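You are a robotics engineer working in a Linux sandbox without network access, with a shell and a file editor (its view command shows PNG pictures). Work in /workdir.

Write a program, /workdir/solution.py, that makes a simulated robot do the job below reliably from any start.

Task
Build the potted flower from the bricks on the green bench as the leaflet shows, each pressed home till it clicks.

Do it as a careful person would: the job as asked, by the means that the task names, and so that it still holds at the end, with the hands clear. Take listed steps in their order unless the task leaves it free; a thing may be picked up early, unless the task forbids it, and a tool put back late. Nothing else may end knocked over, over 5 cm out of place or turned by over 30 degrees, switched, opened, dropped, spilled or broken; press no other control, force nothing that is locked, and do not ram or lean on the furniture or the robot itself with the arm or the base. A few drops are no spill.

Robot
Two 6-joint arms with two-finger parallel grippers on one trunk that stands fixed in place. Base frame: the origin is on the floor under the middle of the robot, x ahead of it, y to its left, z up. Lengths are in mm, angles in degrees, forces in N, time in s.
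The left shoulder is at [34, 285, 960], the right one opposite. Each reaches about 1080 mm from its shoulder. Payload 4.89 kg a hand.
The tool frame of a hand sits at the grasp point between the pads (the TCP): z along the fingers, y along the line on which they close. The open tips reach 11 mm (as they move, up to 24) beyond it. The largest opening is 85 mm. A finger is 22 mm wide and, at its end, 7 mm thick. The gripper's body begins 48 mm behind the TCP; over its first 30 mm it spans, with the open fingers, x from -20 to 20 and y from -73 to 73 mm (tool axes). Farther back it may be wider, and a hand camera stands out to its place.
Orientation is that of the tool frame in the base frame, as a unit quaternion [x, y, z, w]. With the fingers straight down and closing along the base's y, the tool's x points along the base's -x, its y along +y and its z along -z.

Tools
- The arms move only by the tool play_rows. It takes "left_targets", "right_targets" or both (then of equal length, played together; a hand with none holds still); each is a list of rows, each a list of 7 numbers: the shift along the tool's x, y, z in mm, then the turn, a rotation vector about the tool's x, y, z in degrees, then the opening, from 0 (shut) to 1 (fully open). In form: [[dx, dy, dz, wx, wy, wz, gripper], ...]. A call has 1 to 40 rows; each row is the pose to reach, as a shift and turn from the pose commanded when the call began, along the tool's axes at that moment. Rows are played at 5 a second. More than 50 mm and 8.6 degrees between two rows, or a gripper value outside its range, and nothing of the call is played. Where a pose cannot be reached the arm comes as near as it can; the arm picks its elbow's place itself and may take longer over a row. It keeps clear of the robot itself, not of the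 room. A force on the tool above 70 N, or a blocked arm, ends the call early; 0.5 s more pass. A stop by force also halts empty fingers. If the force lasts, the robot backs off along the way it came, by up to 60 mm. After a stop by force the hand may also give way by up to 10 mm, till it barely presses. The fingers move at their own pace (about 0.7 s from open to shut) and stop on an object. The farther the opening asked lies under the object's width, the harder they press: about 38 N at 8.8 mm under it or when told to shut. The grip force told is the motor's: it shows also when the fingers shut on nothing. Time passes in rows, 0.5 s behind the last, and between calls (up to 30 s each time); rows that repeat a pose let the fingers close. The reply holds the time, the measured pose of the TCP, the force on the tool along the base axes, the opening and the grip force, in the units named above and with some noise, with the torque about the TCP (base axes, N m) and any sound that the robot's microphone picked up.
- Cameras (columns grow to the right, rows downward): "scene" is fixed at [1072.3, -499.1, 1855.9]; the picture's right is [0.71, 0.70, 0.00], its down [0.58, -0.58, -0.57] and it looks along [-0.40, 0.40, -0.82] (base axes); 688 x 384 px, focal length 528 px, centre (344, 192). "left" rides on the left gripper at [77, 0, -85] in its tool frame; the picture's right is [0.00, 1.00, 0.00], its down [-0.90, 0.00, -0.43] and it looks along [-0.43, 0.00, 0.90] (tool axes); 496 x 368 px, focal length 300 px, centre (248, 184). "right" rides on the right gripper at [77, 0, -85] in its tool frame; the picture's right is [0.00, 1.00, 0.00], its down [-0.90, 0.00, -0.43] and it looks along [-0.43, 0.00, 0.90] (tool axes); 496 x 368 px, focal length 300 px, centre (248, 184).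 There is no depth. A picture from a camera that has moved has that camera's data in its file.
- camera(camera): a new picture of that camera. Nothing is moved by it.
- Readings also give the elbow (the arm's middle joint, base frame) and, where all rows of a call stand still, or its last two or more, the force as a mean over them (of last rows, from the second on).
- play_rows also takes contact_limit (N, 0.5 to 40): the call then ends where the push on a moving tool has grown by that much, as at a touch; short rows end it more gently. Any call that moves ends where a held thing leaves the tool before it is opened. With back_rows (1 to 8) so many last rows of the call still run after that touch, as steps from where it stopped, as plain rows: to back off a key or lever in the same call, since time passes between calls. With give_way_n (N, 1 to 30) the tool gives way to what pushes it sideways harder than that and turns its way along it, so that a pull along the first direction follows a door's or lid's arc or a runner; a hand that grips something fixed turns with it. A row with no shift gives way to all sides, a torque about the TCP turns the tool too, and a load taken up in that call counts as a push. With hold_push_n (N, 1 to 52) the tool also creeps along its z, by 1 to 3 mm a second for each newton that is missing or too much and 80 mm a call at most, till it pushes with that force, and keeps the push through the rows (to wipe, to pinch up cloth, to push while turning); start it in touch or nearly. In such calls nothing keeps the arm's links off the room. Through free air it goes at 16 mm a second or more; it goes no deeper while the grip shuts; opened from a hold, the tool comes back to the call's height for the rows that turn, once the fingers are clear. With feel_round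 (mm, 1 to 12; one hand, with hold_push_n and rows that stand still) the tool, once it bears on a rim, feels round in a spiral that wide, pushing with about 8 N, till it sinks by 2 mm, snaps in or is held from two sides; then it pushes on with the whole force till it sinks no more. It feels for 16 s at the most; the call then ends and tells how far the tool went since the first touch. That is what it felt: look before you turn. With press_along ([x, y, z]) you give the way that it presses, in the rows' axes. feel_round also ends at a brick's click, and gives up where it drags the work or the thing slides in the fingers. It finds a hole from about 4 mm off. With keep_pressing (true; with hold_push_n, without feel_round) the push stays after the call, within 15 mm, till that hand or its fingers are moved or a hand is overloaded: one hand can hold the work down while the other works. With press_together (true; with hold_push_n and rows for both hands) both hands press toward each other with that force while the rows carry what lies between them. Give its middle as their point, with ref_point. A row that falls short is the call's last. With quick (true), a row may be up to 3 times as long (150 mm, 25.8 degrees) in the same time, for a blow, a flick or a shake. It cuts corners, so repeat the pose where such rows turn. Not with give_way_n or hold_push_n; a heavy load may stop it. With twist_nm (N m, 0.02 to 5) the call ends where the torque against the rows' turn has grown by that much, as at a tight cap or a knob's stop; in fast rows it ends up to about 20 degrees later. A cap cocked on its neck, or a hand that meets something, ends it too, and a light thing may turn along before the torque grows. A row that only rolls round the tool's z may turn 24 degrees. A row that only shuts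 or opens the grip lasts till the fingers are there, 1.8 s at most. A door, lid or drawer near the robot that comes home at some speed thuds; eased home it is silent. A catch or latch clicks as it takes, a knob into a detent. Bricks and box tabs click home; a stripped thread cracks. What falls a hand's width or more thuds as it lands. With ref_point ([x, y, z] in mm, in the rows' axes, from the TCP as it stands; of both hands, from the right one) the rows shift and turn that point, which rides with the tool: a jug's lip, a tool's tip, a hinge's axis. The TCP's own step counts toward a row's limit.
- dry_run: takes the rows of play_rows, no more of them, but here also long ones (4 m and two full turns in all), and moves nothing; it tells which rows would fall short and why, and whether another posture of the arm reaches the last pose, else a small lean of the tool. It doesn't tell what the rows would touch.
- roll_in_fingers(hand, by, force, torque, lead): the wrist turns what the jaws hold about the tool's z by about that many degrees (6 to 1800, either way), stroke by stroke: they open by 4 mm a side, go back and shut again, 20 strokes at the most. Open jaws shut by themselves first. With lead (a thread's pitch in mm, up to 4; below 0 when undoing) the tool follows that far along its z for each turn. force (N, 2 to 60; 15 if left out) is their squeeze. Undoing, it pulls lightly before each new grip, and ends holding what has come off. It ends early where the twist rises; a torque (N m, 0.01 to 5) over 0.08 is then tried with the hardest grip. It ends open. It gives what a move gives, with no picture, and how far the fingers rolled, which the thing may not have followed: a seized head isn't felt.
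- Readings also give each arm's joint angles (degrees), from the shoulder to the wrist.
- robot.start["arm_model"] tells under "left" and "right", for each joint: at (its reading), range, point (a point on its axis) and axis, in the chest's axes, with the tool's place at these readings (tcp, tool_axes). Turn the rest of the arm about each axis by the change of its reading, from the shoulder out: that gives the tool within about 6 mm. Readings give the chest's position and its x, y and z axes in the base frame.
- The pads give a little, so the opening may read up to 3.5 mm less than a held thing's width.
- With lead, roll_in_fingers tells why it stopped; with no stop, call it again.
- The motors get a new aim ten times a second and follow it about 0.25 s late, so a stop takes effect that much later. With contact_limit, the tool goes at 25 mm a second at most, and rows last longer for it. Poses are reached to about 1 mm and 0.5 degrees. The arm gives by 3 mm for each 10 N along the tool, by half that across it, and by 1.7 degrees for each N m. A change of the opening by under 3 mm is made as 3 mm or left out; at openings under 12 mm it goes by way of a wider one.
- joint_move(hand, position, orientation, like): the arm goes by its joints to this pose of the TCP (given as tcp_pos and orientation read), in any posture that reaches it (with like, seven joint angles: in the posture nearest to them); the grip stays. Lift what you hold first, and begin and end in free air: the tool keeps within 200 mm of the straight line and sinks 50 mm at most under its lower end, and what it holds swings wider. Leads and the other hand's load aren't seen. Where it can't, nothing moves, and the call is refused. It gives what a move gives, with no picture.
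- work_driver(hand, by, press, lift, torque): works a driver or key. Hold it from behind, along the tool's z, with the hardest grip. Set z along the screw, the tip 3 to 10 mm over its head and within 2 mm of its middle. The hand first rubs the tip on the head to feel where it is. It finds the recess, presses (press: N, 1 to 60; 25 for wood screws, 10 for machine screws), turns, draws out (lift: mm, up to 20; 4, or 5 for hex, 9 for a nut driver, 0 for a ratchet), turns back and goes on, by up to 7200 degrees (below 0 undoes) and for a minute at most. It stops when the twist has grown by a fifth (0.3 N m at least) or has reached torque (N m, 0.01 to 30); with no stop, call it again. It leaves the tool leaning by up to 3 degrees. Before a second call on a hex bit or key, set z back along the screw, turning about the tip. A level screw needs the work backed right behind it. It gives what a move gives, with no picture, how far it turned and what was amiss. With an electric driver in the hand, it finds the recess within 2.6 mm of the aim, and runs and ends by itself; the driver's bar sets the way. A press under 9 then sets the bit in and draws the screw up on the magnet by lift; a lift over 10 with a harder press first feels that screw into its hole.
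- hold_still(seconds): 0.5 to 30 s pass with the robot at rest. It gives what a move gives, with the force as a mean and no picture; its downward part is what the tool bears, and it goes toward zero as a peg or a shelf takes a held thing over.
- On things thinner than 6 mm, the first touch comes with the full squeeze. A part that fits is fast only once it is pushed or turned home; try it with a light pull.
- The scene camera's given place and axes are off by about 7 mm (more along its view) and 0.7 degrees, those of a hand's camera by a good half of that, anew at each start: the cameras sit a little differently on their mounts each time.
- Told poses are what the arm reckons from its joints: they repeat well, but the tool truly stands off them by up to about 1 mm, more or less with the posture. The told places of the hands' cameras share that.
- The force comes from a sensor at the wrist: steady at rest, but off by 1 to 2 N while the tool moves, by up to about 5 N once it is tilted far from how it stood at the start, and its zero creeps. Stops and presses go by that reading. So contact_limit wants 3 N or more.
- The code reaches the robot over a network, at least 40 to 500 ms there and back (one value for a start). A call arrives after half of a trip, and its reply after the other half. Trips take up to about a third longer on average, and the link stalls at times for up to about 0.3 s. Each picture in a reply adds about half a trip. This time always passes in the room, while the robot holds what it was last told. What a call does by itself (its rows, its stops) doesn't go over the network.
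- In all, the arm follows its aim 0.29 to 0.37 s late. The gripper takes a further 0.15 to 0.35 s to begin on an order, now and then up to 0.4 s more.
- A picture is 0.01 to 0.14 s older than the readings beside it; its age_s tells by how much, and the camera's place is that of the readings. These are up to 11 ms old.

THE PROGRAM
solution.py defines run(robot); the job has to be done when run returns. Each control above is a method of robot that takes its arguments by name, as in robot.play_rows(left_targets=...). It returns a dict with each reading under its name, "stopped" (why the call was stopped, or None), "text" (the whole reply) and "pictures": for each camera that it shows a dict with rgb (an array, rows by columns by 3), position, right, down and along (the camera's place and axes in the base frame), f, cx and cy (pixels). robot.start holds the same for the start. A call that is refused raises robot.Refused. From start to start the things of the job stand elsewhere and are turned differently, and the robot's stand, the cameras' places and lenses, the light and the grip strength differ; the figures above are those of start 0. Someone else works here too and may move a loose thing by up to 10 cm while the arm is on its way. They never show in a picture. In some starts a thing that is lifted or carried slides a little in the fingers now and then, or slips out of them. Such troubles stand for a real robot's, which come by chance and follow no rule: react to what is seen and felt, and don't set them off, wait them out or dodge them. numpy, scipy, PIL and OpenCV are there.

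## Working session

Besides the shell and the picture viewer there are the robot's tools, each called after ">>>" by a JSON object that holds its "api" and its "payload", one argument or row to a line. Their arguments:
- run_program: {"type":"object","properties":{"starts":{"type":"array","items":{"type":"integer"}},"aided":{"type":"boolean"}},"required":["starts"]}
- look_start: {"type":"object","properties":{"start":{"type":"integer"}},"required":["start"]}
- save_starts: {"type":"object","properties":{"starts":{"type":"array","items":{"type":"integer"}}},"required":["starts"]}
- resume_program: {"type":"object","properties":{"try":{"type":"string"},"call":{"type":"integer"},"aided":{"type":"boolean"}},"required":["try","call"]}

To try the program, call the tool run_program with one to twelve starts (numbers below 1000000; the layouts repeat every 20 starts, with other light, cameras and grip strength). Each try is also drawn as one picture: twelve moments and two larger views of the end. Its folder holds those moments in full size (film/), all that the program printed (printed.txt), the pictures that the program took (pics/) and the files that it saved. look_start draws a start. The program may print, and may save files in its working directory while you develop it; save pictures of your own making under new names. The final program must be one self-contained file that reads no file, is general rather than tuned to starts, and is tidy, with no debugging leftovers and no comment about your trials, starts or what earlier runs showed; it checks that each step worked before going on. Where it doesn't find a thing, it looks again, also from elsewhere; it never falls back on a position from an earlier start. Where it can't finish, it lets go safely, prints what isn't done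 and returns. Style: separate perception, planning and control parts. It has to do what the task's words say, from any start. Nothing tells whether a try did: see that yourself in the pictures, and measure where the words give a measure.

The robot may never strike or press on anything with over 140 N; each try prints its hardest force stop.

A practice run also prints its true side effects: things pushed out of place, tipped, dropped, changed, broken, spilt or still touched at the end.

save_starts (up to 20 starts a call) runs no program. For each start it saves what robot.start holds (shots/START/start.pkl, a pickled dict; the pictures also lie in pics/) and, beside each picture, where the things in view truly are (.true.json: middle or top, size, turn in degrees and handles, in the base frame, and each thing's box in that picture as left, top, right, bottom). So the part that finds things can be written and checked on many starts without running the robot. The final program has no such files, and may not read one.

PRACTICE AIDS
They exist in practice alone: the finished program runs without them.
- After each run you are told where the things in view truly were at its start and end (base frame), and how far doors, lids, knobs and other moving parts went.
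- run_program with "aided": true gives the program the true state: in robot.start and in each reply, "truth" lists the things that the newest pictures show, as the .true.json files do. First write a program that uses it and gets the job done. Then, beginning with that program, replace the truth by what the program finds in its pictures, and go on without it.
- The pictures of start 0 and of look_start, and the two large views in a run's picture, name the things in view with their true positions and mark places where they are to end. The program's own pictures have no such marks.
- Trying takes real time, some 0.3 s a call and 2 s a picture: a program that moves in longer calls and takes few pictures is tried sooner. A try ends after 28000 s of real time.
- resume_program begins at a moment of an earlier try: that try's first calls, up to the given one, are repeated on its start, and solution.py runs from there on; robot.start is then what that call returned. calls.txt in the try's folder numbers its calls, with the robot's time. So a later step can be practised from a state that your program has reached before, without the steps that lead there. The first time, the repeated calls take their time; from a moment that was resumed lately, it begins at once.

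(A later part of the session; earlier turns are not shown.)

View /tmp/m.png

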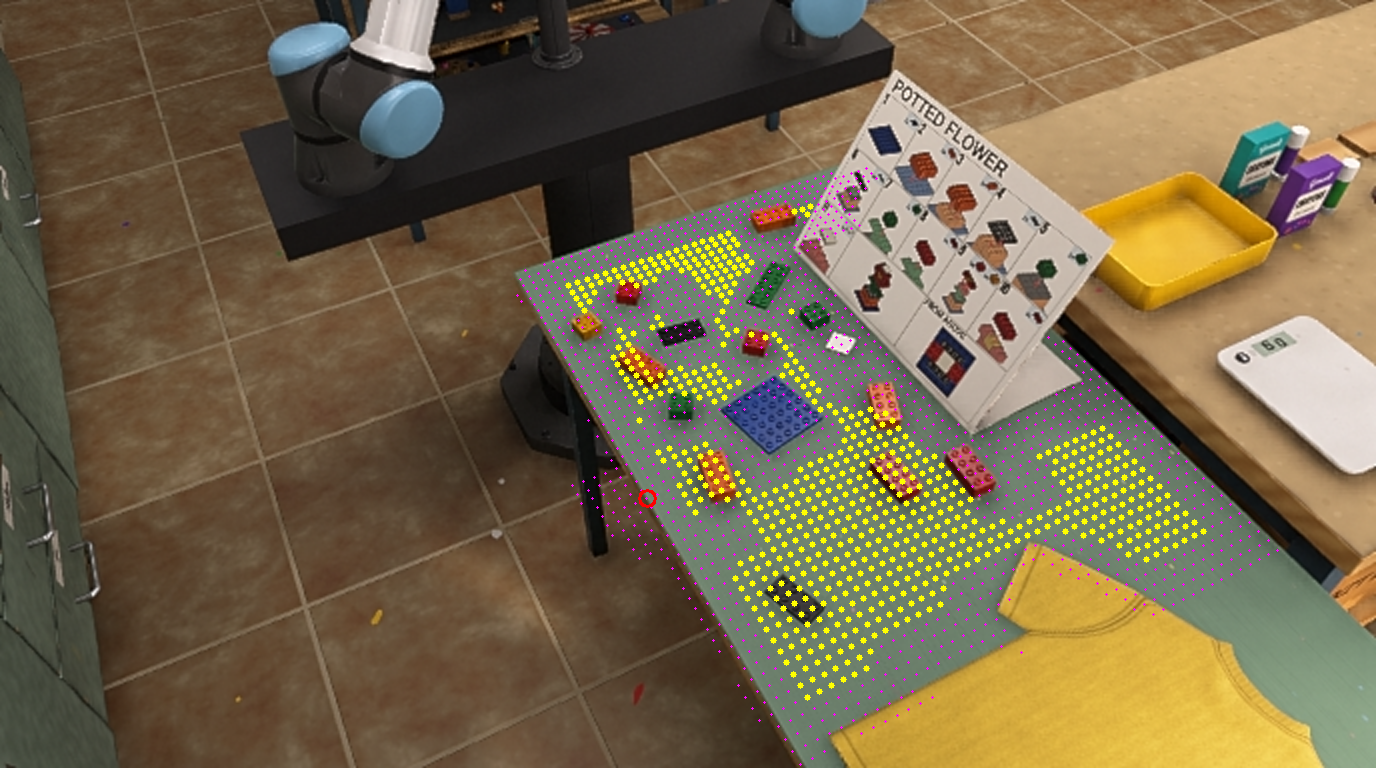

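```bash
cd /workdir; ls; ls dev src runs; wc -l src/*; cat dev/make.sh; cat /tmp/t8.py
```

```text
dev
pics
runs
shots
solution.py
src
src_bak_0100
start0
dev:
colours.py
common.py
ed.py
exp1.py
far.py
layouts.py
leaf.json
leaf2.json
leaf_dev.py
lib0.py
log.py
make.sh
mont.py
replay.py
show.py
state.py
t_cal.py
t_conf.py
t_det.py
t_dims.py
t_fk.py
t_hang.py
t_held.py
t_ik.py
t_leaf.py
t_leaf2.py
t_mount.py
t_plan.py
t_probe.py
t_rep.py
t_rep2.py
t_slot.py
t_tile.py
t_top.py
t_under.py
t_under2.py
wrap.py
x_flip.py
x_probe.py
x_stick.py

runs:
002_start0
003_start19
004_start0
005_start0
006_start0
007_start0
008_start0
008_start17
009_start0
009_start19
009_start2
009_start7
010_start7
011_start0
011_start11
012_start0
012_start1
012_start13
012_start19
012_start2
012_start5
013_start13
013_start19
013_start31
013_start7
014_start13
014_start19
014_start31
014_start7

src:
a_model.py
b_see.py
b_see2.py
b_see3.py
c_plan.py
d_control.py
e_job.py
   275 src/a_model.py
   386 src/b_see.py
    56 src/b_see2.py
   462 src/b_see3.py
   465 src/c_plan.py
   110 src/d_control.py
   483 src/e_job.py
  2237 total
#!/bin/bash
cd /workdir; cat src/a_model.py src/b_see.py src/b_see2.py src/b_see3.py src/c_plan.py src/d_control.py src/e_job.py "$@" > solution.py; python3 -c "import ast;ast.parse(open('solution.py').read())"; wc -l solution.py
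import sys; sys.path.insert(0,'/workdir/dev')
from common import *
from log import load
top,d=state('014_start13',159); L=load('014_start13')
i=next(i for i,c in enumerate(L['calls']) if c[0]=='camera' and c[1]['camera']=='scene')
v=View(L['calls'][i][2]['pictures']['scene'])
im=cv2.resize(np.uint8(v.rgb[...,::-1]),None,fx=2,fy=2,interpolation=cv2.INTER_CUBIC)
for u in v.project(top.cells[top.bare])*2: cv2.circle(im,(int(u[0]),int(u[1])),1,(255,0,255),-1)
for u in v.project(free_spots(top,54,np.array([900,0,740.])))*2: cv2.circle(im,(int(u[0]),int(u[1])),3,(0,255,255),-1)
u=v.project(np.array([810,-239,740.]))*2; cv2.circle(im,(int(u[0]),int(u[1])),8,(0,0,255),2)
cv2.imwrite('/tmp/m.png',im)
```

```bash
cd /workdir; cat src/a_model.py src/b_see.py
```

```text
"""Builds the potted flower of the brick leaflet.

The file has five parts: what is known beforehand (bricks, leaflet, robot), perception, planning,
control, and the job itself. Lengths are in mm, angles in degrees, forces in N; a pose is a 4 x 4 matrix.
"""
from collections import namedtuple
from dataclasses import dataclass
from functools import cached_property, lru_cache
from itertools import islice, pairwise, product
from operator import itemgetter

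import cv2
import numpy as np
from scipy.optimize import least_squares
from scipy.spatial.transform import Rotation

# ======================================================================================================
# What is known beforehand
# ======================================================================================================

PITCH, PLAY = 16.0, 0.2
BRICK, PLATE = 19.2, 6.4
STUD_HEIGHT, STUD_RADII, BEVEL = 4.2, (4.65, 2.85), 0.15
WALL, TUBE_RADII = 3.0, (6.6, 4.8)
USUAL_BENCH_HEIGHT = 740.0


def stud_grid(long, wide):
    return PITCH * np.array([(i - (long - 1) / 2, j - (wide - 1) / 2)
                             for i in range(long) for j in range(wide)]).reshape(-1, 2)


class Kind(namedtuple("Kind", "colour long wide height studded")):
    """A sort of part. Its frame sits in the middle of its underside, x along its length, z up."""

    @property
    def size(self):
        return np.array([self.long * PITCH - PLAY, self.wide * PITCH - PLAY, self.height])

    @property
    def top(self):
        return self.height + STUD_HEIGHT * self.studded

    @property
    def studs(self):
        return stud_grid(self.long, self.wide * self.studded)

    @property
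    def tubes(self):
        return stud_grid(self.long - 1, self.wide - 1)

    @property
    def symmetry(self):
        """The smallest turn about its upright that leaves it looking the same."""
        return 90 if self.long == self.wide else 180

    def __str__(self):
        sort = "brick" if self.height == BRICK else "plate" if self.studded else "tile"
        return f"{self.colour} {self.wide}x{self.long} {sort}"


BASE = Kind("blue", 6, 6, PLATE, True)
POT = Kind("orange", 4, 2, BRICK, True)
SOIL = Kind("black", 4, 2, PLATE, True)
STEM = Kind("green", 2, 2, BRICK, True)
LEAVES = Kind("green", 6, 2, PLATE, True)
LONG_PETAL = Kind("red", 4, 2, BRICK, True)
SHORT_PETAL = Kind("red", 2, 2, BRICK, True)
HEART = Kind("yellow", 2, 2, BRICK, True)
CAP = Kind("white", 2, 2, PLATE, False)

# The leaflet's steps 2 to 11, layer on layer over the base plate: (kind, x, y in studs, turn).
LAYERS = (
    ((POT, 0, -1, 0), (POT, 0, 1, 0)),
    ((POT, -1, 0, 90), (POT, 1, 0, 90)),
    ((SOIL, 0, -1, 0), (SOIL, 0, 1, 0)),
    ((STEM, 0, 0, 0),),
    ((LEAVES, 0, 0, 0),),
    ((STEM, 0, 0, 0),),
    ((LONG_PETAL, 0, 0, 0),),
    ((HEART, 0, 0, 0), (SHORT_PETAL, -2, 0, 0), (SHORT_PETAL, 2, 0, 0)),
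    ((LONG_PETAL, 0, 0, 0),),
    ((CAP, 0, 0, 0),),
)

LEAFLET_WIDTH, LEAFLET_HEIGHT, LEAFLET_DEPTH, LEAFLET_LEAN = 420.0, 297.0, 193.0, 27.0

ARM_FOOT = {"right": np.array([60.0, -420.0, 960.0]), "left": np.array([60.0, 420.0, 960.0])}
ARM_INWARD = {"right": 1.0, "left": -1.0}
UPPER_ARM, FOREARM, WRIST_ASIDE, WRIST_AHEAD, WRIST_TO_TCP = 425.0, 392.0, 136.0, 100.0, 242.0
FULL_OPENING, FINGER_WIDTH = 85.0, 22.0
CORNERS = np.array([(x, y, z) for x in (-1, 1) for y in (-1, 1) for z in (-1, 1)])
CAMERA_MOUNT = np.array([[0, -0.90251, -0.43067, 76.9], [1, 0, 0, 0], [0, -0.43067, 0.90251, -84.3], [0, 0, 0, 1]])


def tip_reach(opening):
    """How far the fingertips stand beyond the TCP: they swing on links as they close."""
    return np.sqrt(57.5 ** 2 - (opening / 2 - 5.5) ** 2) - 33.1


def pose(position=(0, 0, 0), turn=(0, 0, 0)):
    """A pose from a position and a rotation vector."""
    result = np.eye(4)
    result[:3, :3] = cv2.Rodrigues(np.radians(np.array(turn, float)))[0]
    result[:3, 3] = position
    return result


def level_pose(x, y, z, yaw):
    return pose((x, y, z), (0, 0, yaw))


def shifted(start, shift):
    """The same pose, moved along the base axes."""
    return pose(shift) @ start


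def inverse(frame):
    return np.linalg.inv(frame)


def carry(frame, points):
    return np.asarray(points) @ frame[:3, :3].T + frame[:3, 3]


def heading(vector):
    return np.degrees(np.arctan2(vector[..., 1], vector[..., 0]))


def wrap(angle, period=360.0):
    return (angle + period / 2) % period - period / 2


def distance(first, second):
    return np.linalg.norm(first[:3, 3] - second[:3, 3])


def turn_between(first, second):
    return np.degrees(np.arccos(np.clip((np.sum(first[:3, :3] * second[:3, :3]) - 1) / 2, -1, 1)))


def tool_pose(position, yaw, tilt=0.0):
    """Fingers down, turned by yaw, then tilted about their closing line; a positive tilt lifts the camera.

    Arrays of positions and angles give a stack of poses.
    """
    x, y, z, yaw, tilt = np.broadcast_arrays(*np.moveaxis(position, -1, 0), np.radians(yaw), np.radians(tilt))
    cos, sin, down, lean, zero = np.cos(yaw), np.sin(yaw), -np.cos(tilt), np.sin(tilt), np.zeros(x.shape)
    rows = np.array([[down * cos, -sin, -lean * cos, x], [down * sin, cos, -lean * sin, y],
                     [lean, zero, down, z], [zero, zero, zero, zero + 1]])
    return np.moveaxis(rows, (0, 1), (-2, -1))


def yaw_and_tilt(tool):
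    yaw = heading(tool[:3, 1]) - 90
    return yaw, np.degrees(np.arctan2(tool[2, 0], -tool[2, 2]))


@lru_cache(maxsize=None)
def hand_balls(opening):
    """Balls (x, y, z, radius in the tool frame) that cover the fingers, and those that cover the rest."""
    half, tip = opening / 2, tip_reach(opening)
    fingers = [(x, side * (half + radius), tip - back, radius) for side in (-1, 1)
               for back, radius in ((3.5, 3.5), (9, 4), (15, 5), (22, 6), (30, 7))
               for x in np.linspace(radius - 11, 11 - radius, 4)]
    joint, knuckle = np.array([half + 22, tip - 51]), np.array([59, -80])
    body = [(x, side * y, z, 10) for side in (-1, 1) for x in (-9, 9)
            for y, z in [(half + 11, tip - 40)] + [joint + (knuckle - joint) * t for t in (0, 0.33, 0.66, 1)]]
    body += [(0, y, -70, 22) for y in (-36, -12, 12, 36)] + [(0, 0, -100, 39), (50, 0, -105, 20)]
    body += [(84, y, -97, 27) for y in (-10, 10)]
    return np.array(fingers), np.array(body, float)


def leaflet_boxes(foot, margin):
    """The leaning board and the prop behind it; their frame is in the middle of the board's lower edge."""
    board = foot @ pose(turn=(-LEAFLET_LEAN, 0, 0)) @ pose((0, 2, LEAFLET_HEIGHT / 2))
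    prop = foot @ pose((0, LEAFLET_DEPTH - 55, 75))
    return [(board, np.array([LEAFLET_WIDTH / 2, 2, LEAFLET_HEIGHT / 2]) + margin),
            (prop, np.array([LEAFLET_WIDTH / 2, 55, 75]) + margin)]


def stand_boxes(side):
    """What a hand may meet of the robot itself: the beam, the post on it, and the other arm when it is parked."""
    return [(pose((0, 0, 905)), np.array([140, 560, 65])), (pose((0, 0, 1050)), np.array([70, 70, 450])),
            (pose((50, 440 * ARM_INWARD[side], 1200)), np.array([200, 170, 260]))]


def corners_of(box):
    frame, half = box
    return carry(frame, CORNERS * half)


def box_gaps(centres, radii, boxes, ample):
    """For each row of balls: the least gap between them and any of the boxes, but no more than `ample`."""
    gaps, radii = np.full(centres.shape[:2], ample), np.broadcast_to(radii, centres.shape[:2])
    low, high = (centres - radii[..., None] - ample), (centres + radii[..., None] + ample)
    least, most = low.min((0, 1), initial=np.inf), high.max((0, 1), initial=-np.inf)
    for frame, half in boxes:
        middle, extent = frame[:3, 3], np.abs(frame[:3, :3]) @ half
        if (least < middle + extent).all() and (most > middle - extent).all():
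            near = (low[..., 2] < middle[2] + extent[2]) & (low[..., 0] < middle[0] + extent[0])
            outside = np.abs((centres[near] - middle) @ frame[:3, :3]) - half
            apart = np.linalg.norm(np.maximum(outside, 0), axis=1) + np.minimum(outside.max(1), 0)
            gaps[near] = np.minimum(gaps[near], apart - radii[near])
    return gaps.min(1)


Slot = namedtuple("Slot", "step kind place")


def leaflet_slots():
    """Where each part belongs in the base plate's frame, in building order."""
    slots, floor = [], BASE.height
    for step, layer in enumerate(LAYERS, start=2):
        slots += [Slot(step, kind, level_pose(x * PITCH, y * PITCH, floor, turn)) for kind, x, y, turn in layer]
        floor += layer[0][0].height
    return slots


def studs_under(number):
    """The studs that a slot's part goes onto, in the slot's frame."""
    slot = SLOTS[number]
    below = [part for part in assembly(inverse(slot.place), number) if abs(part.pose[2, 3] + part.kind.height) < 1]
    studs = np.vstack([carry(part.pose, np.pad(part.kind.studs, ((0, 0), (0, 1)))) for part in below])
    return studs[(np.abs(studs[:, :2]) < slot.kind.size[:2] / 2).all(1), :2]


SLOTS = leaflet_slots()
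KINDS = tuple(dict.fromkeys(slot.kind for slot in SLOTS))


@dataclass(eq=False)
class Part:
    kind: Kind
    pose: np.ndarray

    @property
    def middle(self):
        return carry(self.pose, (0, 0, self.kind.height / 2))

    @property
    def upright(self):
        return self.pose[2, 2] > 0.99

    @cached_property
    def box(self):
        """Its bounds with the studs, as (pose of the middle, half sizes)."""
        half = np.append(self.kind.size[:2], self.kind.top) / 2
        return self.pose @ pose((0, 0, half[2])), half

    @property
    def lowest(self):
        return corners_of(self.box)[:, 2].min()

    def stands_on(self, height):
        return self.upright and abs(self.pose[2, 3] - height) < 2.5


def put_down(part, height):
    """The part raised or lowered till it lies on a level top."""
    return Part(part.kind, shifted(part.pose, (0, 0, height - part.lowest)))


def moved(parts, frame):
    return [Part(part.kind, frame @ part.pose) for part in parts]


def assembly(base_pose, count):
    """The base plate with the first so many parts on it."""
    return [Part(BASE, base_pose)] + [Part(slot.kind, base_pose @ slot.place) for slot in SLOTS[:count]]


class Trouble(Exception):
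    """A step that did not work out; the job decides what to try next."""


# ======================================================================================================
# Perception
# ======================================================================================================

LABELS = {name: number for number, name in
          enumerate(("other", "bench", "grey", "white", "black", "red", "orange", "yellow", "green", "blue"))}
BENCH_COLOUR = np.float32([120, 150, 128])
PATTERN_TRUST, EDGE_ERROR = 0.5, 1.5
FINE_REACHES = (4, 3, 2, 1.5, 1.2, 1.2)
ON_BENCH, ANY_HEIGHT = (10, 10, 0.3, 0.05, 0.05, 10), (10, 10, 8, 0.5, 0.5, 10)


def sample(image, pixels):
    """The image, interpolated at an array (rows x columns x 2) of pixel places."""
    return cv2.remap(image, np.float32(pixels - 0.5), None, cv2.INTER_LINEAR, borderMode=cv2.BORDER_REPLICATE)


class View:
    """One picture with its camera. `fix` is how the camera truly sits against its told place, if that is known."""

    def __init__(self, picture, fix=None, opening=None):
        self.told = pose(picture["position"])
        self.told[:3, :3] = Rotation.from_matrix(np.c_[picture["right"], picture["down"], picture["along"]]).as_matrix()
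        self.picture, self.opening = picture, opening
        self.fix, self.spread, self.doubt = (np.eye(4), ANY_HEIGHT, 6.0) if fix is None else (fix, ON_BENCH, 1.5)
        self.focal, self.centre = picture["f"], np.array([picture["cx"], picture["cy"]])
        self.rgb = np.float32(picture["rgb"])
        self.size = np.array(self.rgb.shape[1::-1])

    @property
    def camera(self):
        return self.told @ self.fix

    @property
    def tool(self):
        return self.told @ inverse(CAMERA_MOUNT)

    def pinhole(self, local):
        return self.focal * local[..., :2] / np.maximum(local[..., 2:], 1.0) + self.centre

    def project(self, points):
        return self.pinhole(carry(inverse(self.camera), points))

    def scale_at(self, point):
        """Pixels for each millimetre."""
        return self.focal / max(carry(inverse(self.camera), point)[2], 1.0)

    def on_level(self, pixels, height):
        """Where the rays through these pixels meet a level plane."""
        flat = (np.asarray(pixels, float) - self.centre) / self.focal
        rays = np.concatenate([flat, np.ones_like(flat[..., :1])], -1) @ self.camera[:3, :3].T
        return self.camera[:3, 3] + rays * ((self.camera[2, 3] - height) / np.maximum(-rays[..., 2:], 1e-3))

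    def look_up(self, image, pixels):
        at = np.clip(pixels, 0, self.size - 1).astype(np.int32)
        return image[at[..., 1], at[..., 0]]

    def cover(self, solids):
        """A mask of where convex solids show, each given by its corners."""
        mask = np.zeros(self.rgb.shape[:2], np.uint8)
        for corners in solids:
            if carry(inverse(self.camera), corners)[:, 2].max() > 10:
                hull = cv2.convexHull(np.int32(np.clip(self.project(corners) - 0.5, -1e4, 1e4) * 8))
                cv2.fillConvexPoly(mask, hull, 1, shift=3)
        return mask > 0

    def silhouette(self, parts):
        return self.cover(carry(part.pose, solid) for part in parts for solid in solid_model(part.kind))

    @cached_property
    def open_field(self):
        """A mask of the pixels that are neither on the border nor behind the hand's own fingers."""
        mask = np.zeros(self.rgb.shape[:2], np.uint8)
        mask[3:-3, 3:-3] = 1
        if self.opening is not None:
            balls = np.vstack(hand_balls(round(self.opening)))
            local = carry(inverse(CAMERA_MOUNT @ self.fix), balls[:, :3])
            for middle, radius in zip(local, balls[:, 3]):
                if middle[2] > 2 * radius:
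                    spot = tuple(int(value) for value in self.pinhole(middle))
                    cv2.circle(mask, spot, int(self.focal * (1.25 * radius + self.doubt) / middle[2]), 0, -1)
        return mask > 0

    @cached_property
    def smooth(self):
        return cv2.GaussianBlur(self.rgb, (0, 0), 0.7)

    @cached_property
    def labels(self):
        """A colour name for each pixel, judged against the bench round it to cancel light and colour cast."""
        image = cv2.GaussianBlur(self.rgb, (0, 0), 1.0)
        hue, saturation, value = cv2.split(cv2.cvtColor(image / 255, cv2.COLOR_RGB2HSV))
        bench = (hue > 70) & (hue < 190) & (saturation > 0.08) & (saturation < 0.42) & (value > 0.2)
        usual = np.median(image[bench], 0) if bench.sum() > 500 else BENCH_COLOUR
        for _ in range(2):
            weighted = np.dstack([image, np.ones_like(hue)]) * bench[..., None]
            local = cv2.GaussianBlur(cv2.resize(weighted, None, fx=0.125, fy=0.125, interpolation=cv2.INTER_AREA),
                                     (0, 0), 4)
            local = cv2.resize((local[..., :3] + 0.02 * usual) / (local[..., 3:] + 0.02), tuple(self.size))
< truncated lines 376-377 >
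...turation > 0.115) & (saturation < 0.36) & (value > 0.4)
        hue = (hue + 40) % 360 - 40
        pale = saturation < 0.115
        tests = {"bench": bench,
                 "white": (saturation < 0.2) & (value > 1.15),
                 "black": ((saturation < 0.38) & (value < 0.45)) | (pale & (value < 0.7)),
                 "grey": pale,
                 "red": (hue < 11) & (saturation > 0.2),
                 "orange": (hue < 34) & (saturation > 0.25),
                 "yellow": (hue > 34) & (hue < 65) & (saturation > 0.3),
                 "green": (hue > 105) & (hue < 165) & (saturation > 0.36),
                 "blue": (hue > 200) & (hue < 255)}
        return np.select(list(tests.values()), [LABELS[name] for name in tests]).astype(np.uint8)

    def shows(self, *colours):
        return np.any([self.labels == LABELS[colour] for colour in colours], 0) & self.open_field

    @cached_property
    def slopes(self):
        return [cv2.Sobel(self.smooth, cv2.CV_32F, 1 - axis, axis, scale=0.125) for axis in (0, 1)]

    @cached_property
    def noise(self):
        """The colour slope (levels for each pixel) that grain alone makes."""
        return max(0.8, float(np.median(np.linalg.norm(self.slopes[0][::3, ::3], axis=2))))

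    @cached_property
    def grain(self):
        """Edge directions as complex numbers of doubled angle: size 1 on a clear edge, 0 on plain ground."""
        x, y = self.slopes
        xx, yy, xy = (cv2.GaussianBlur((a * b).sum(2), (0, 0), 0.8) for a, b in ((x, x), (y, y), (x, y)))
        return np.complex64((xx - yy + 2j * xy) / (xx + yy + (4 * self.noise) ** 2) * self.open_field)


@lru_cache(maxsize=None)
def solid_model(kind):
    """The corners of a part's body and of each of its studs."""
    angles = np.arange(8) * np.pi / 4
    stud = np.array([(STUD_RADII[0] * np.cos(a), STUD_RADII[0] * np.sin(a), z)
                     for a in angles for z in (kind.height, kind.top)])
    return [(CORNERS + (0, 0, 1)) * kind.size / 2] + [stud + (x, y, 0) for x, y in kind.studs]


def rim_points(kind, inset):
    """Points round the underside, so far in from its edge, each with the direction of that edge."""
    half, axes = kind.size / 2 - inset, np.eye(3)
    return np.array([(t * (half[along] - 2) * axes[along] + side * half[1 - along] * axes[1 - along], axes[along])
                     for along in (0, 1) for side in (-1, 1) for t in np.linspace(-1, 1, int(half[along] / 2))])


@lru_cache(maxsize=None)
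def edge_model(kind):
    """Points on a part's edges, each as five rows: place, direction, the two faces' normals, the faces' widths.

    The last number marks the fine pattern: the studs on top, the tubes and the rim underneath.
    """
    rows, size, axes = [], kind.size - (2 * BEVEL, 2 * BEVEL, 0), np.eye(3)
    for along, first, second in ((0, 1, 2), (1, 0, 2), (2, 0, 1)):
        for a, b in ((-1, -1), (-1, 1), (1, -1), (1, 1)):
            corner = (a * axes[first] + b * axes[second] + axes[2]) * size / 2
            for t in np.linspace(-1, 1, int(size[along] / 2.2)) * (size[along] / 2 - 1.5):
                rows.append((corner + t * axes[along], axes[along], a * axes[first], b * axes[second],
                             (size[second], size[first], 0)))
    for middles, radii, z, face in ((kind.studs, STUD_RADII, kind.top, axes[2]), (kind.tubes, TUBE_RADII, 0, -axes[2])):
        for x, y in middles:
            for step in range(20):
                radius, c, s = radii[step % 2], np.cos(step * np.pi / 10), np.sin(step * np.pi / 10)
                rows.append(((x + radius * c, y + radius * s, z), (-s, c, 0), face, face, (99, 99, 1)))
    rows += [(*row, -axes[2], -axes[2], (99, 99, 1)) for row in rim_points(kind, WALL)]
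    return np.array(rows, float)


def hidden_by(part, eye, points):
    """Which of the points the part's body or studs hide from the eye."""
    to_part = inverse(part.pose)
    start = carry(to_part, points)
    way = carry(to_part, eye) - start
    way[np.abs(way) < 1e-9] = 1e-9
    half = part.kind.size / 2 - (BEVEL, BEVEL, 0) - 0.05
    low, high = ((0, 0, part.kind.height / 2) + np.array([-half, half])[:, None] - start) / way
    enter, leave = np.minimum(low, high).max(1), np.maximum(low, high).min(1)
    hidden = (enter < leave) & (leave > 0)
    if part.kind.studded:
        for level in part.kind.height + STUD_HEIGHT * np.array([0.0, 0.33, 0.66, 0.98]):
            t = (level - start[:, 2]) / way[:, 2]
            spot = start[:, :2] + t[:, None] * way[:, :2]
            hidden |= ((t > -1e-6) & (np.abs(spot) < half[:2]).all(1)
                       & (np.linalg.norm(spot % PITCH - PITCH / 2, axis=1) < STUD_RADII[0] + 0.3))
    return hidden


def unhidden(view, points, parts):
    eye = view.camera[:3, 3]
    seen = np.ones(len(points), bool)
    for part in parts:
        seen[seen] = ~hidden_by(part, eye, points[seen])
    return seen


def visible_edges(view, parts, others=()):
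    """The edge points of the parts that face the camera unhidden: places, directions, whether in the pattern."""
    eye, found = view.camera[:3, 3], []
    for part in parts:
        model = edge_model(part.kind)
        sight = carry(inverse(part.pose), eye) - model[:, 0]
        facing = np.einsum("nkj,nj->nk", model[:, 2:4], sight) / np.sum(sight ** 2, 1, keepdims=True)
        breadth = facing * model[:, 4, :2] * view.focal
        model = model[(breadth.max(1) > 0) & ((breadth.min(1) <= 0) | (breadth.min(1) > 3))]
        found.append(np.c_[carry(part.pose, model[:, 0]), model[:, 1] @ part.pose[:3, :3].T, model[:, 4, 2]])
    found = np.vstack(found)
    found = found[unhidden(view, found[:, :3], [*parts, *others])]
    return found[:, :3], found[:, 3:6], found[:, 6] > 0


def visible_faces(view, parts, others=()):
    """Points spread over the parts' unhidden faces, with the colour label that each should show."""
    eye, points, labels = view.camera[:3, 3], [], []
    for part in parts:
        half = part.kind.size / 2
        ticks = [np.linspace(-1, 1, max(1, round(h / 4))) * (h - 4) if h > 5 else np.zeros(1) for h in half]
        for axis in range(3):
            side = np.sign((carry(inverse(part.pose), eye) - (0, 0, half[2]))[axis])
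            if axis == 2 or half[2] > 5:
                grid = np.meshgrid(*[[side * half[i]] if i == axis else ticks[i] for i in range(3)])
                face = np.stack(grid, -1).reshape(-1, 3) + (0, 0, half[2] + 0.1 * (axis == 2))
                face = rim_points(part.kind, WALL / 2)[:, 0] if axis == 2 and side < 0 else face
                points.append(carry(part.pose, face))
                labels.append(np.full(len(face), LABELS[part.kind.colour]))
    points, labels = np.vstack(points), np.concatenate(labels)
    seen = unhidden(view, points, [*parts, *others])
    return points[seen], labels[seen]


def image_normals(view, points, directions):
    pixels = view.project(points)
    along = view.project(points + 0.1 * directions) - pixels
    along /= np.maximum(np.linalg.norm(along, axis=1, keepdims=True), 1e-9)
    return pixels, along[:, ::-1] * (1, -1)


def nearest_edges(view, pixels, normals, reach):
    """Along each normal: the offset of the most likely picture edge, and how clear it is (0 to 1)."""
    steps = np.arange(-np.ceil(reach + 1), np.ceil(reach + 1) + 0.1, 0.5)
    line = pixels[:, None] + steps[None, :, None] * normals[:, None]
    along = (normals[:, ::-1] * (1, -1))[:, None]
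    profile = sum(sample(view.smooth, line + aside * along) for aside in (-0.8, 0, 0.8)) / 3
    slope = np.linalg.norm(profile[:, 2:] - profile[:, :-2], axis=2)
    before, at, after = slope[:, :-2], slope[:, 1:-1], slope[:, 2:]
    peak = (at >= before) & (at > after)
    offsets = steps[2:-2] + 0.25 * (before - after) / np.minimum(before - 2 * at + after, -1e-6)
    merit = peak * np.sqrt(at) * np.exp(-np.minimum((offsets / reach) ** 2, 50))
    best = (np.arange(len(pixels)), merit.argmax(1))
    clear = at[best] ** 2 / (at[best] ** 2 + (5 * view.noise) ** 2)
    return np.where(peak[best], offsets[best], 0), clear * peak[best]


def align(sights, spread, reaches=FINE_REACHES):
    """Finds the numbers that lay model edges on picture edges.

    `sights(numbers)` lists (view, camera pose, parts, the pose to carry them by, things in front of them);
    `spread` is how far each number is expected to stray from zero.
    """
    spread, numbers = np.array(spread, float), np.zeros(len(spread))
    for reach in reaches:
        matches = []
        for view, camera, parts, frame, others in sights(numbers):
            undo = view.camera @ inverse(camera) @ frame
            points, directions, fine = visible_edges(view, [Part(p.kind, undo @ p.pose) for p in parts], others)
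            pixels, normals = image_normals(view, points, directions)
            keep = view.look_up(view.open_field, pixels) & (~fine | (reach <= 4))
            if keep.sum() < 12:
                return None
            pixels, normals = pixels[keep], normals[keep]
            offsets, clear = nearest_edges(view, pixels, normals, reach)
            matches.append((carry(inverse(undo), points[keep]), normals, np.sum(pixels * normals, 1) + offsets,
                            clear * np.where(fine[keep], PATTERN_TRUST, 1.0)))

        def misses(trial):
            return np.concatenate([np.sum(view.pinhole(carry(inverse(camera) @ frame, points)) * normals, 1) - aim
                                   for (view, camera, _, frame, _), (points, normals, aim, _)
                                   in zip(sights(trial), matches)])

        trust, miss = np.concatenate([match[3] for match in matches]), misses(numbers)
        slopes = np.stack([misses(numbers + 0.01 * unit) - miss for unit in np.eye(len(spread))], 1) / 0.01
        step = np.zeros(len(spread))
        for _ in range(4):
            weights = trust / (1 + ((miss + slopes @ step) / (0.4 * reach)) ** 2) ** 2 / EDGE_ERROR ** 2
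            step = -np.linalg.solve(slopes.T @ (weights[:, None] * slopes) + np.diag(spread ** -2.0),
                                    slopes.T @ (weights * miss) + numbers / spread ** 2)
        numbers = numbers + step
    return numbers


def settle(views, parts, frame, spread, others=(), pivot=None, reaches=FINE_REACHES):
    """Refines the pose of a rigid group; it may shift along and turn about the pivot's axes within `spread`."""
    pivot = pose(frame[:3, 3]) if pivot is None else pivot
    rest = inverse(pivot) @ frame

    def placed(numbers):
        return pivot @ pose(numbers[:3], numbers[3:]) @ rest

    numbers = align(lambda trial: [(view, view.camera, parts, placed(trial), others) for view in views],
                    spread, reaches)
    return frame if numbers is None else placed(numbers)


Match = namedtuple("Match", "edges colour seen pattern")


def judge(view, parts, others=()):
    """How well the picture bears the parts out: the share of edges, of colour, and of the parts that is in view."""
    points, directions, fine = visible_edges(view, parts, others)
    pixels, normals = image_normals(view, points, directions)
    keep = view.look_up(view.open_field, pixels)
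    faces, labels = visible_faces(view, parts, others)
    spots = view.project(faces)
    shown = view.look_up(view.open_field, spots)
    if keep.sum() < 12 or not shown.any():
        return Match(0.0, 0.0, 0.0, 0.0)
    offsets, clear = nearest_edges(view, pixels[keep], normals[keep], 2.0)
    agree = (view.look_up(view.grain, pixels[keep]) * np.conj(normals[keep] @ (1, 1j)) ** 2).real > 0
    support = np.sqrt(clear) * agree * (np.abs(offsets) < 1.2)
    edges = np.mean([support[group].mean() for group in (fine[keep], ~fine[keep]) if group.sum() > 5])
    colour = np.mean(view.look_up(view.labels, spots[shown]) == labels[shown])
    return Match(edges, colour, keep.mean(), support[fine[keep]].sum() / max(fine[keep].sum(), 1))


def judge_loose(view, part, others):
    """The same for one loose part. A tile has no studs to go by, so its top must not show the underside's pattern."""
    match = judge(view, [part], others)
    if not part.kind.studded and not match.pattern:
        turned_over = Part(part.kind, part.pose @ pose((0, 0, part.kind.height), (180, 0, 0)))
        if judge(view, [turned_over], others).pattern > 0.5:
            return match._replace(edges=0.0)
    return match


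def thinned(array, count):
    return array[np.linspace(0, len(array) - 1, min(len(array), count)).astype(int)]


def sweep(view, parts, frames, shifts, others=()):
    """Tries each pose at each shift in the picture; gives the one that fits best, shifted level."""
    best_score, best = -1.0, frames[0]
    for frame in frames:
        placed = moved(parts, frame)
        points, directions, fine = visible_edges(view, placed, others)
        faces, labels = visible_faces(view, placed, others)
        if len(points) < 12 or not len(faces):
            continue
        spots = view.project(thinned(faces, 30))
        score = 0.5 * (view.look_up(view.labels, spots + shifts[:, None]) == thinned(labels, 30)).mean(1)
        likely = np.argsort(-score, kind="stable")[:500]
        score = score[likely]
        for group, share in ((fine, 0.4), (~fine, 0.6 if fine.any() else 1.0)):
            if group.any():
                pixels, normals = image_normals(view, thinned(points[group], 70), thinned(directions[group], 70))
                grain = view.look_up(view.grain, pixels + shifts[likely, None])
                score += share * (grain @ np.complex64(np.conj(normals @ (1, 1j)) ** 2)).real / len(pixels)
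        if score.max() > best_score:
            middle = points.mean(0)
            way = view.on_level(view.project(middle) + shifts[likely[score.argmax()]], middle[2]) - middle
            best_score, best = score.max(), shifted(frame, way)
    return best


def shift_grid(radius, step):
    ticks = np.arange(-int(radius / step), int(radius / step) + 1) * step
    grid = np.stack(np.meshgrid(ticks, ticks), -1).reshape(-1, 2)
    return np.float32(grid[np.linalg.norm(grid, axis=1) <= radius + 1e-6])


def turned(frame, angles):
    """The pose turned about the upright through its own origin, once for each angle."""
    return [level_pose(*frame[:3, 3], angle) @ pose(-frame[:3, 3]) @ frame for angle in angles]


def find_near(view, parts, frame, radius, angles, others=(), spread=ON_BENCH):
    """The pose of a rigid group that lies within the radius of a guess, turned by one of the angles."""
    scale = view.scale_at(frame[:3, 3])
    step = max(1.5, 1.2 * scale)
    frame = sweep(view, parts, turned(frame, angles), shift_grid(radius * scale, step), others)
    frame = sweep(view, parts, turned(frame, (-4, -2, 0, 2, 4)), shift_grid(3 * step, step / 2), others)
    loose_height = spread[2] > 2
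    return settle([view], parts, frame, spread, others, reaches=(7, 5, 5) * loose_height + FINE_REACHES)
```

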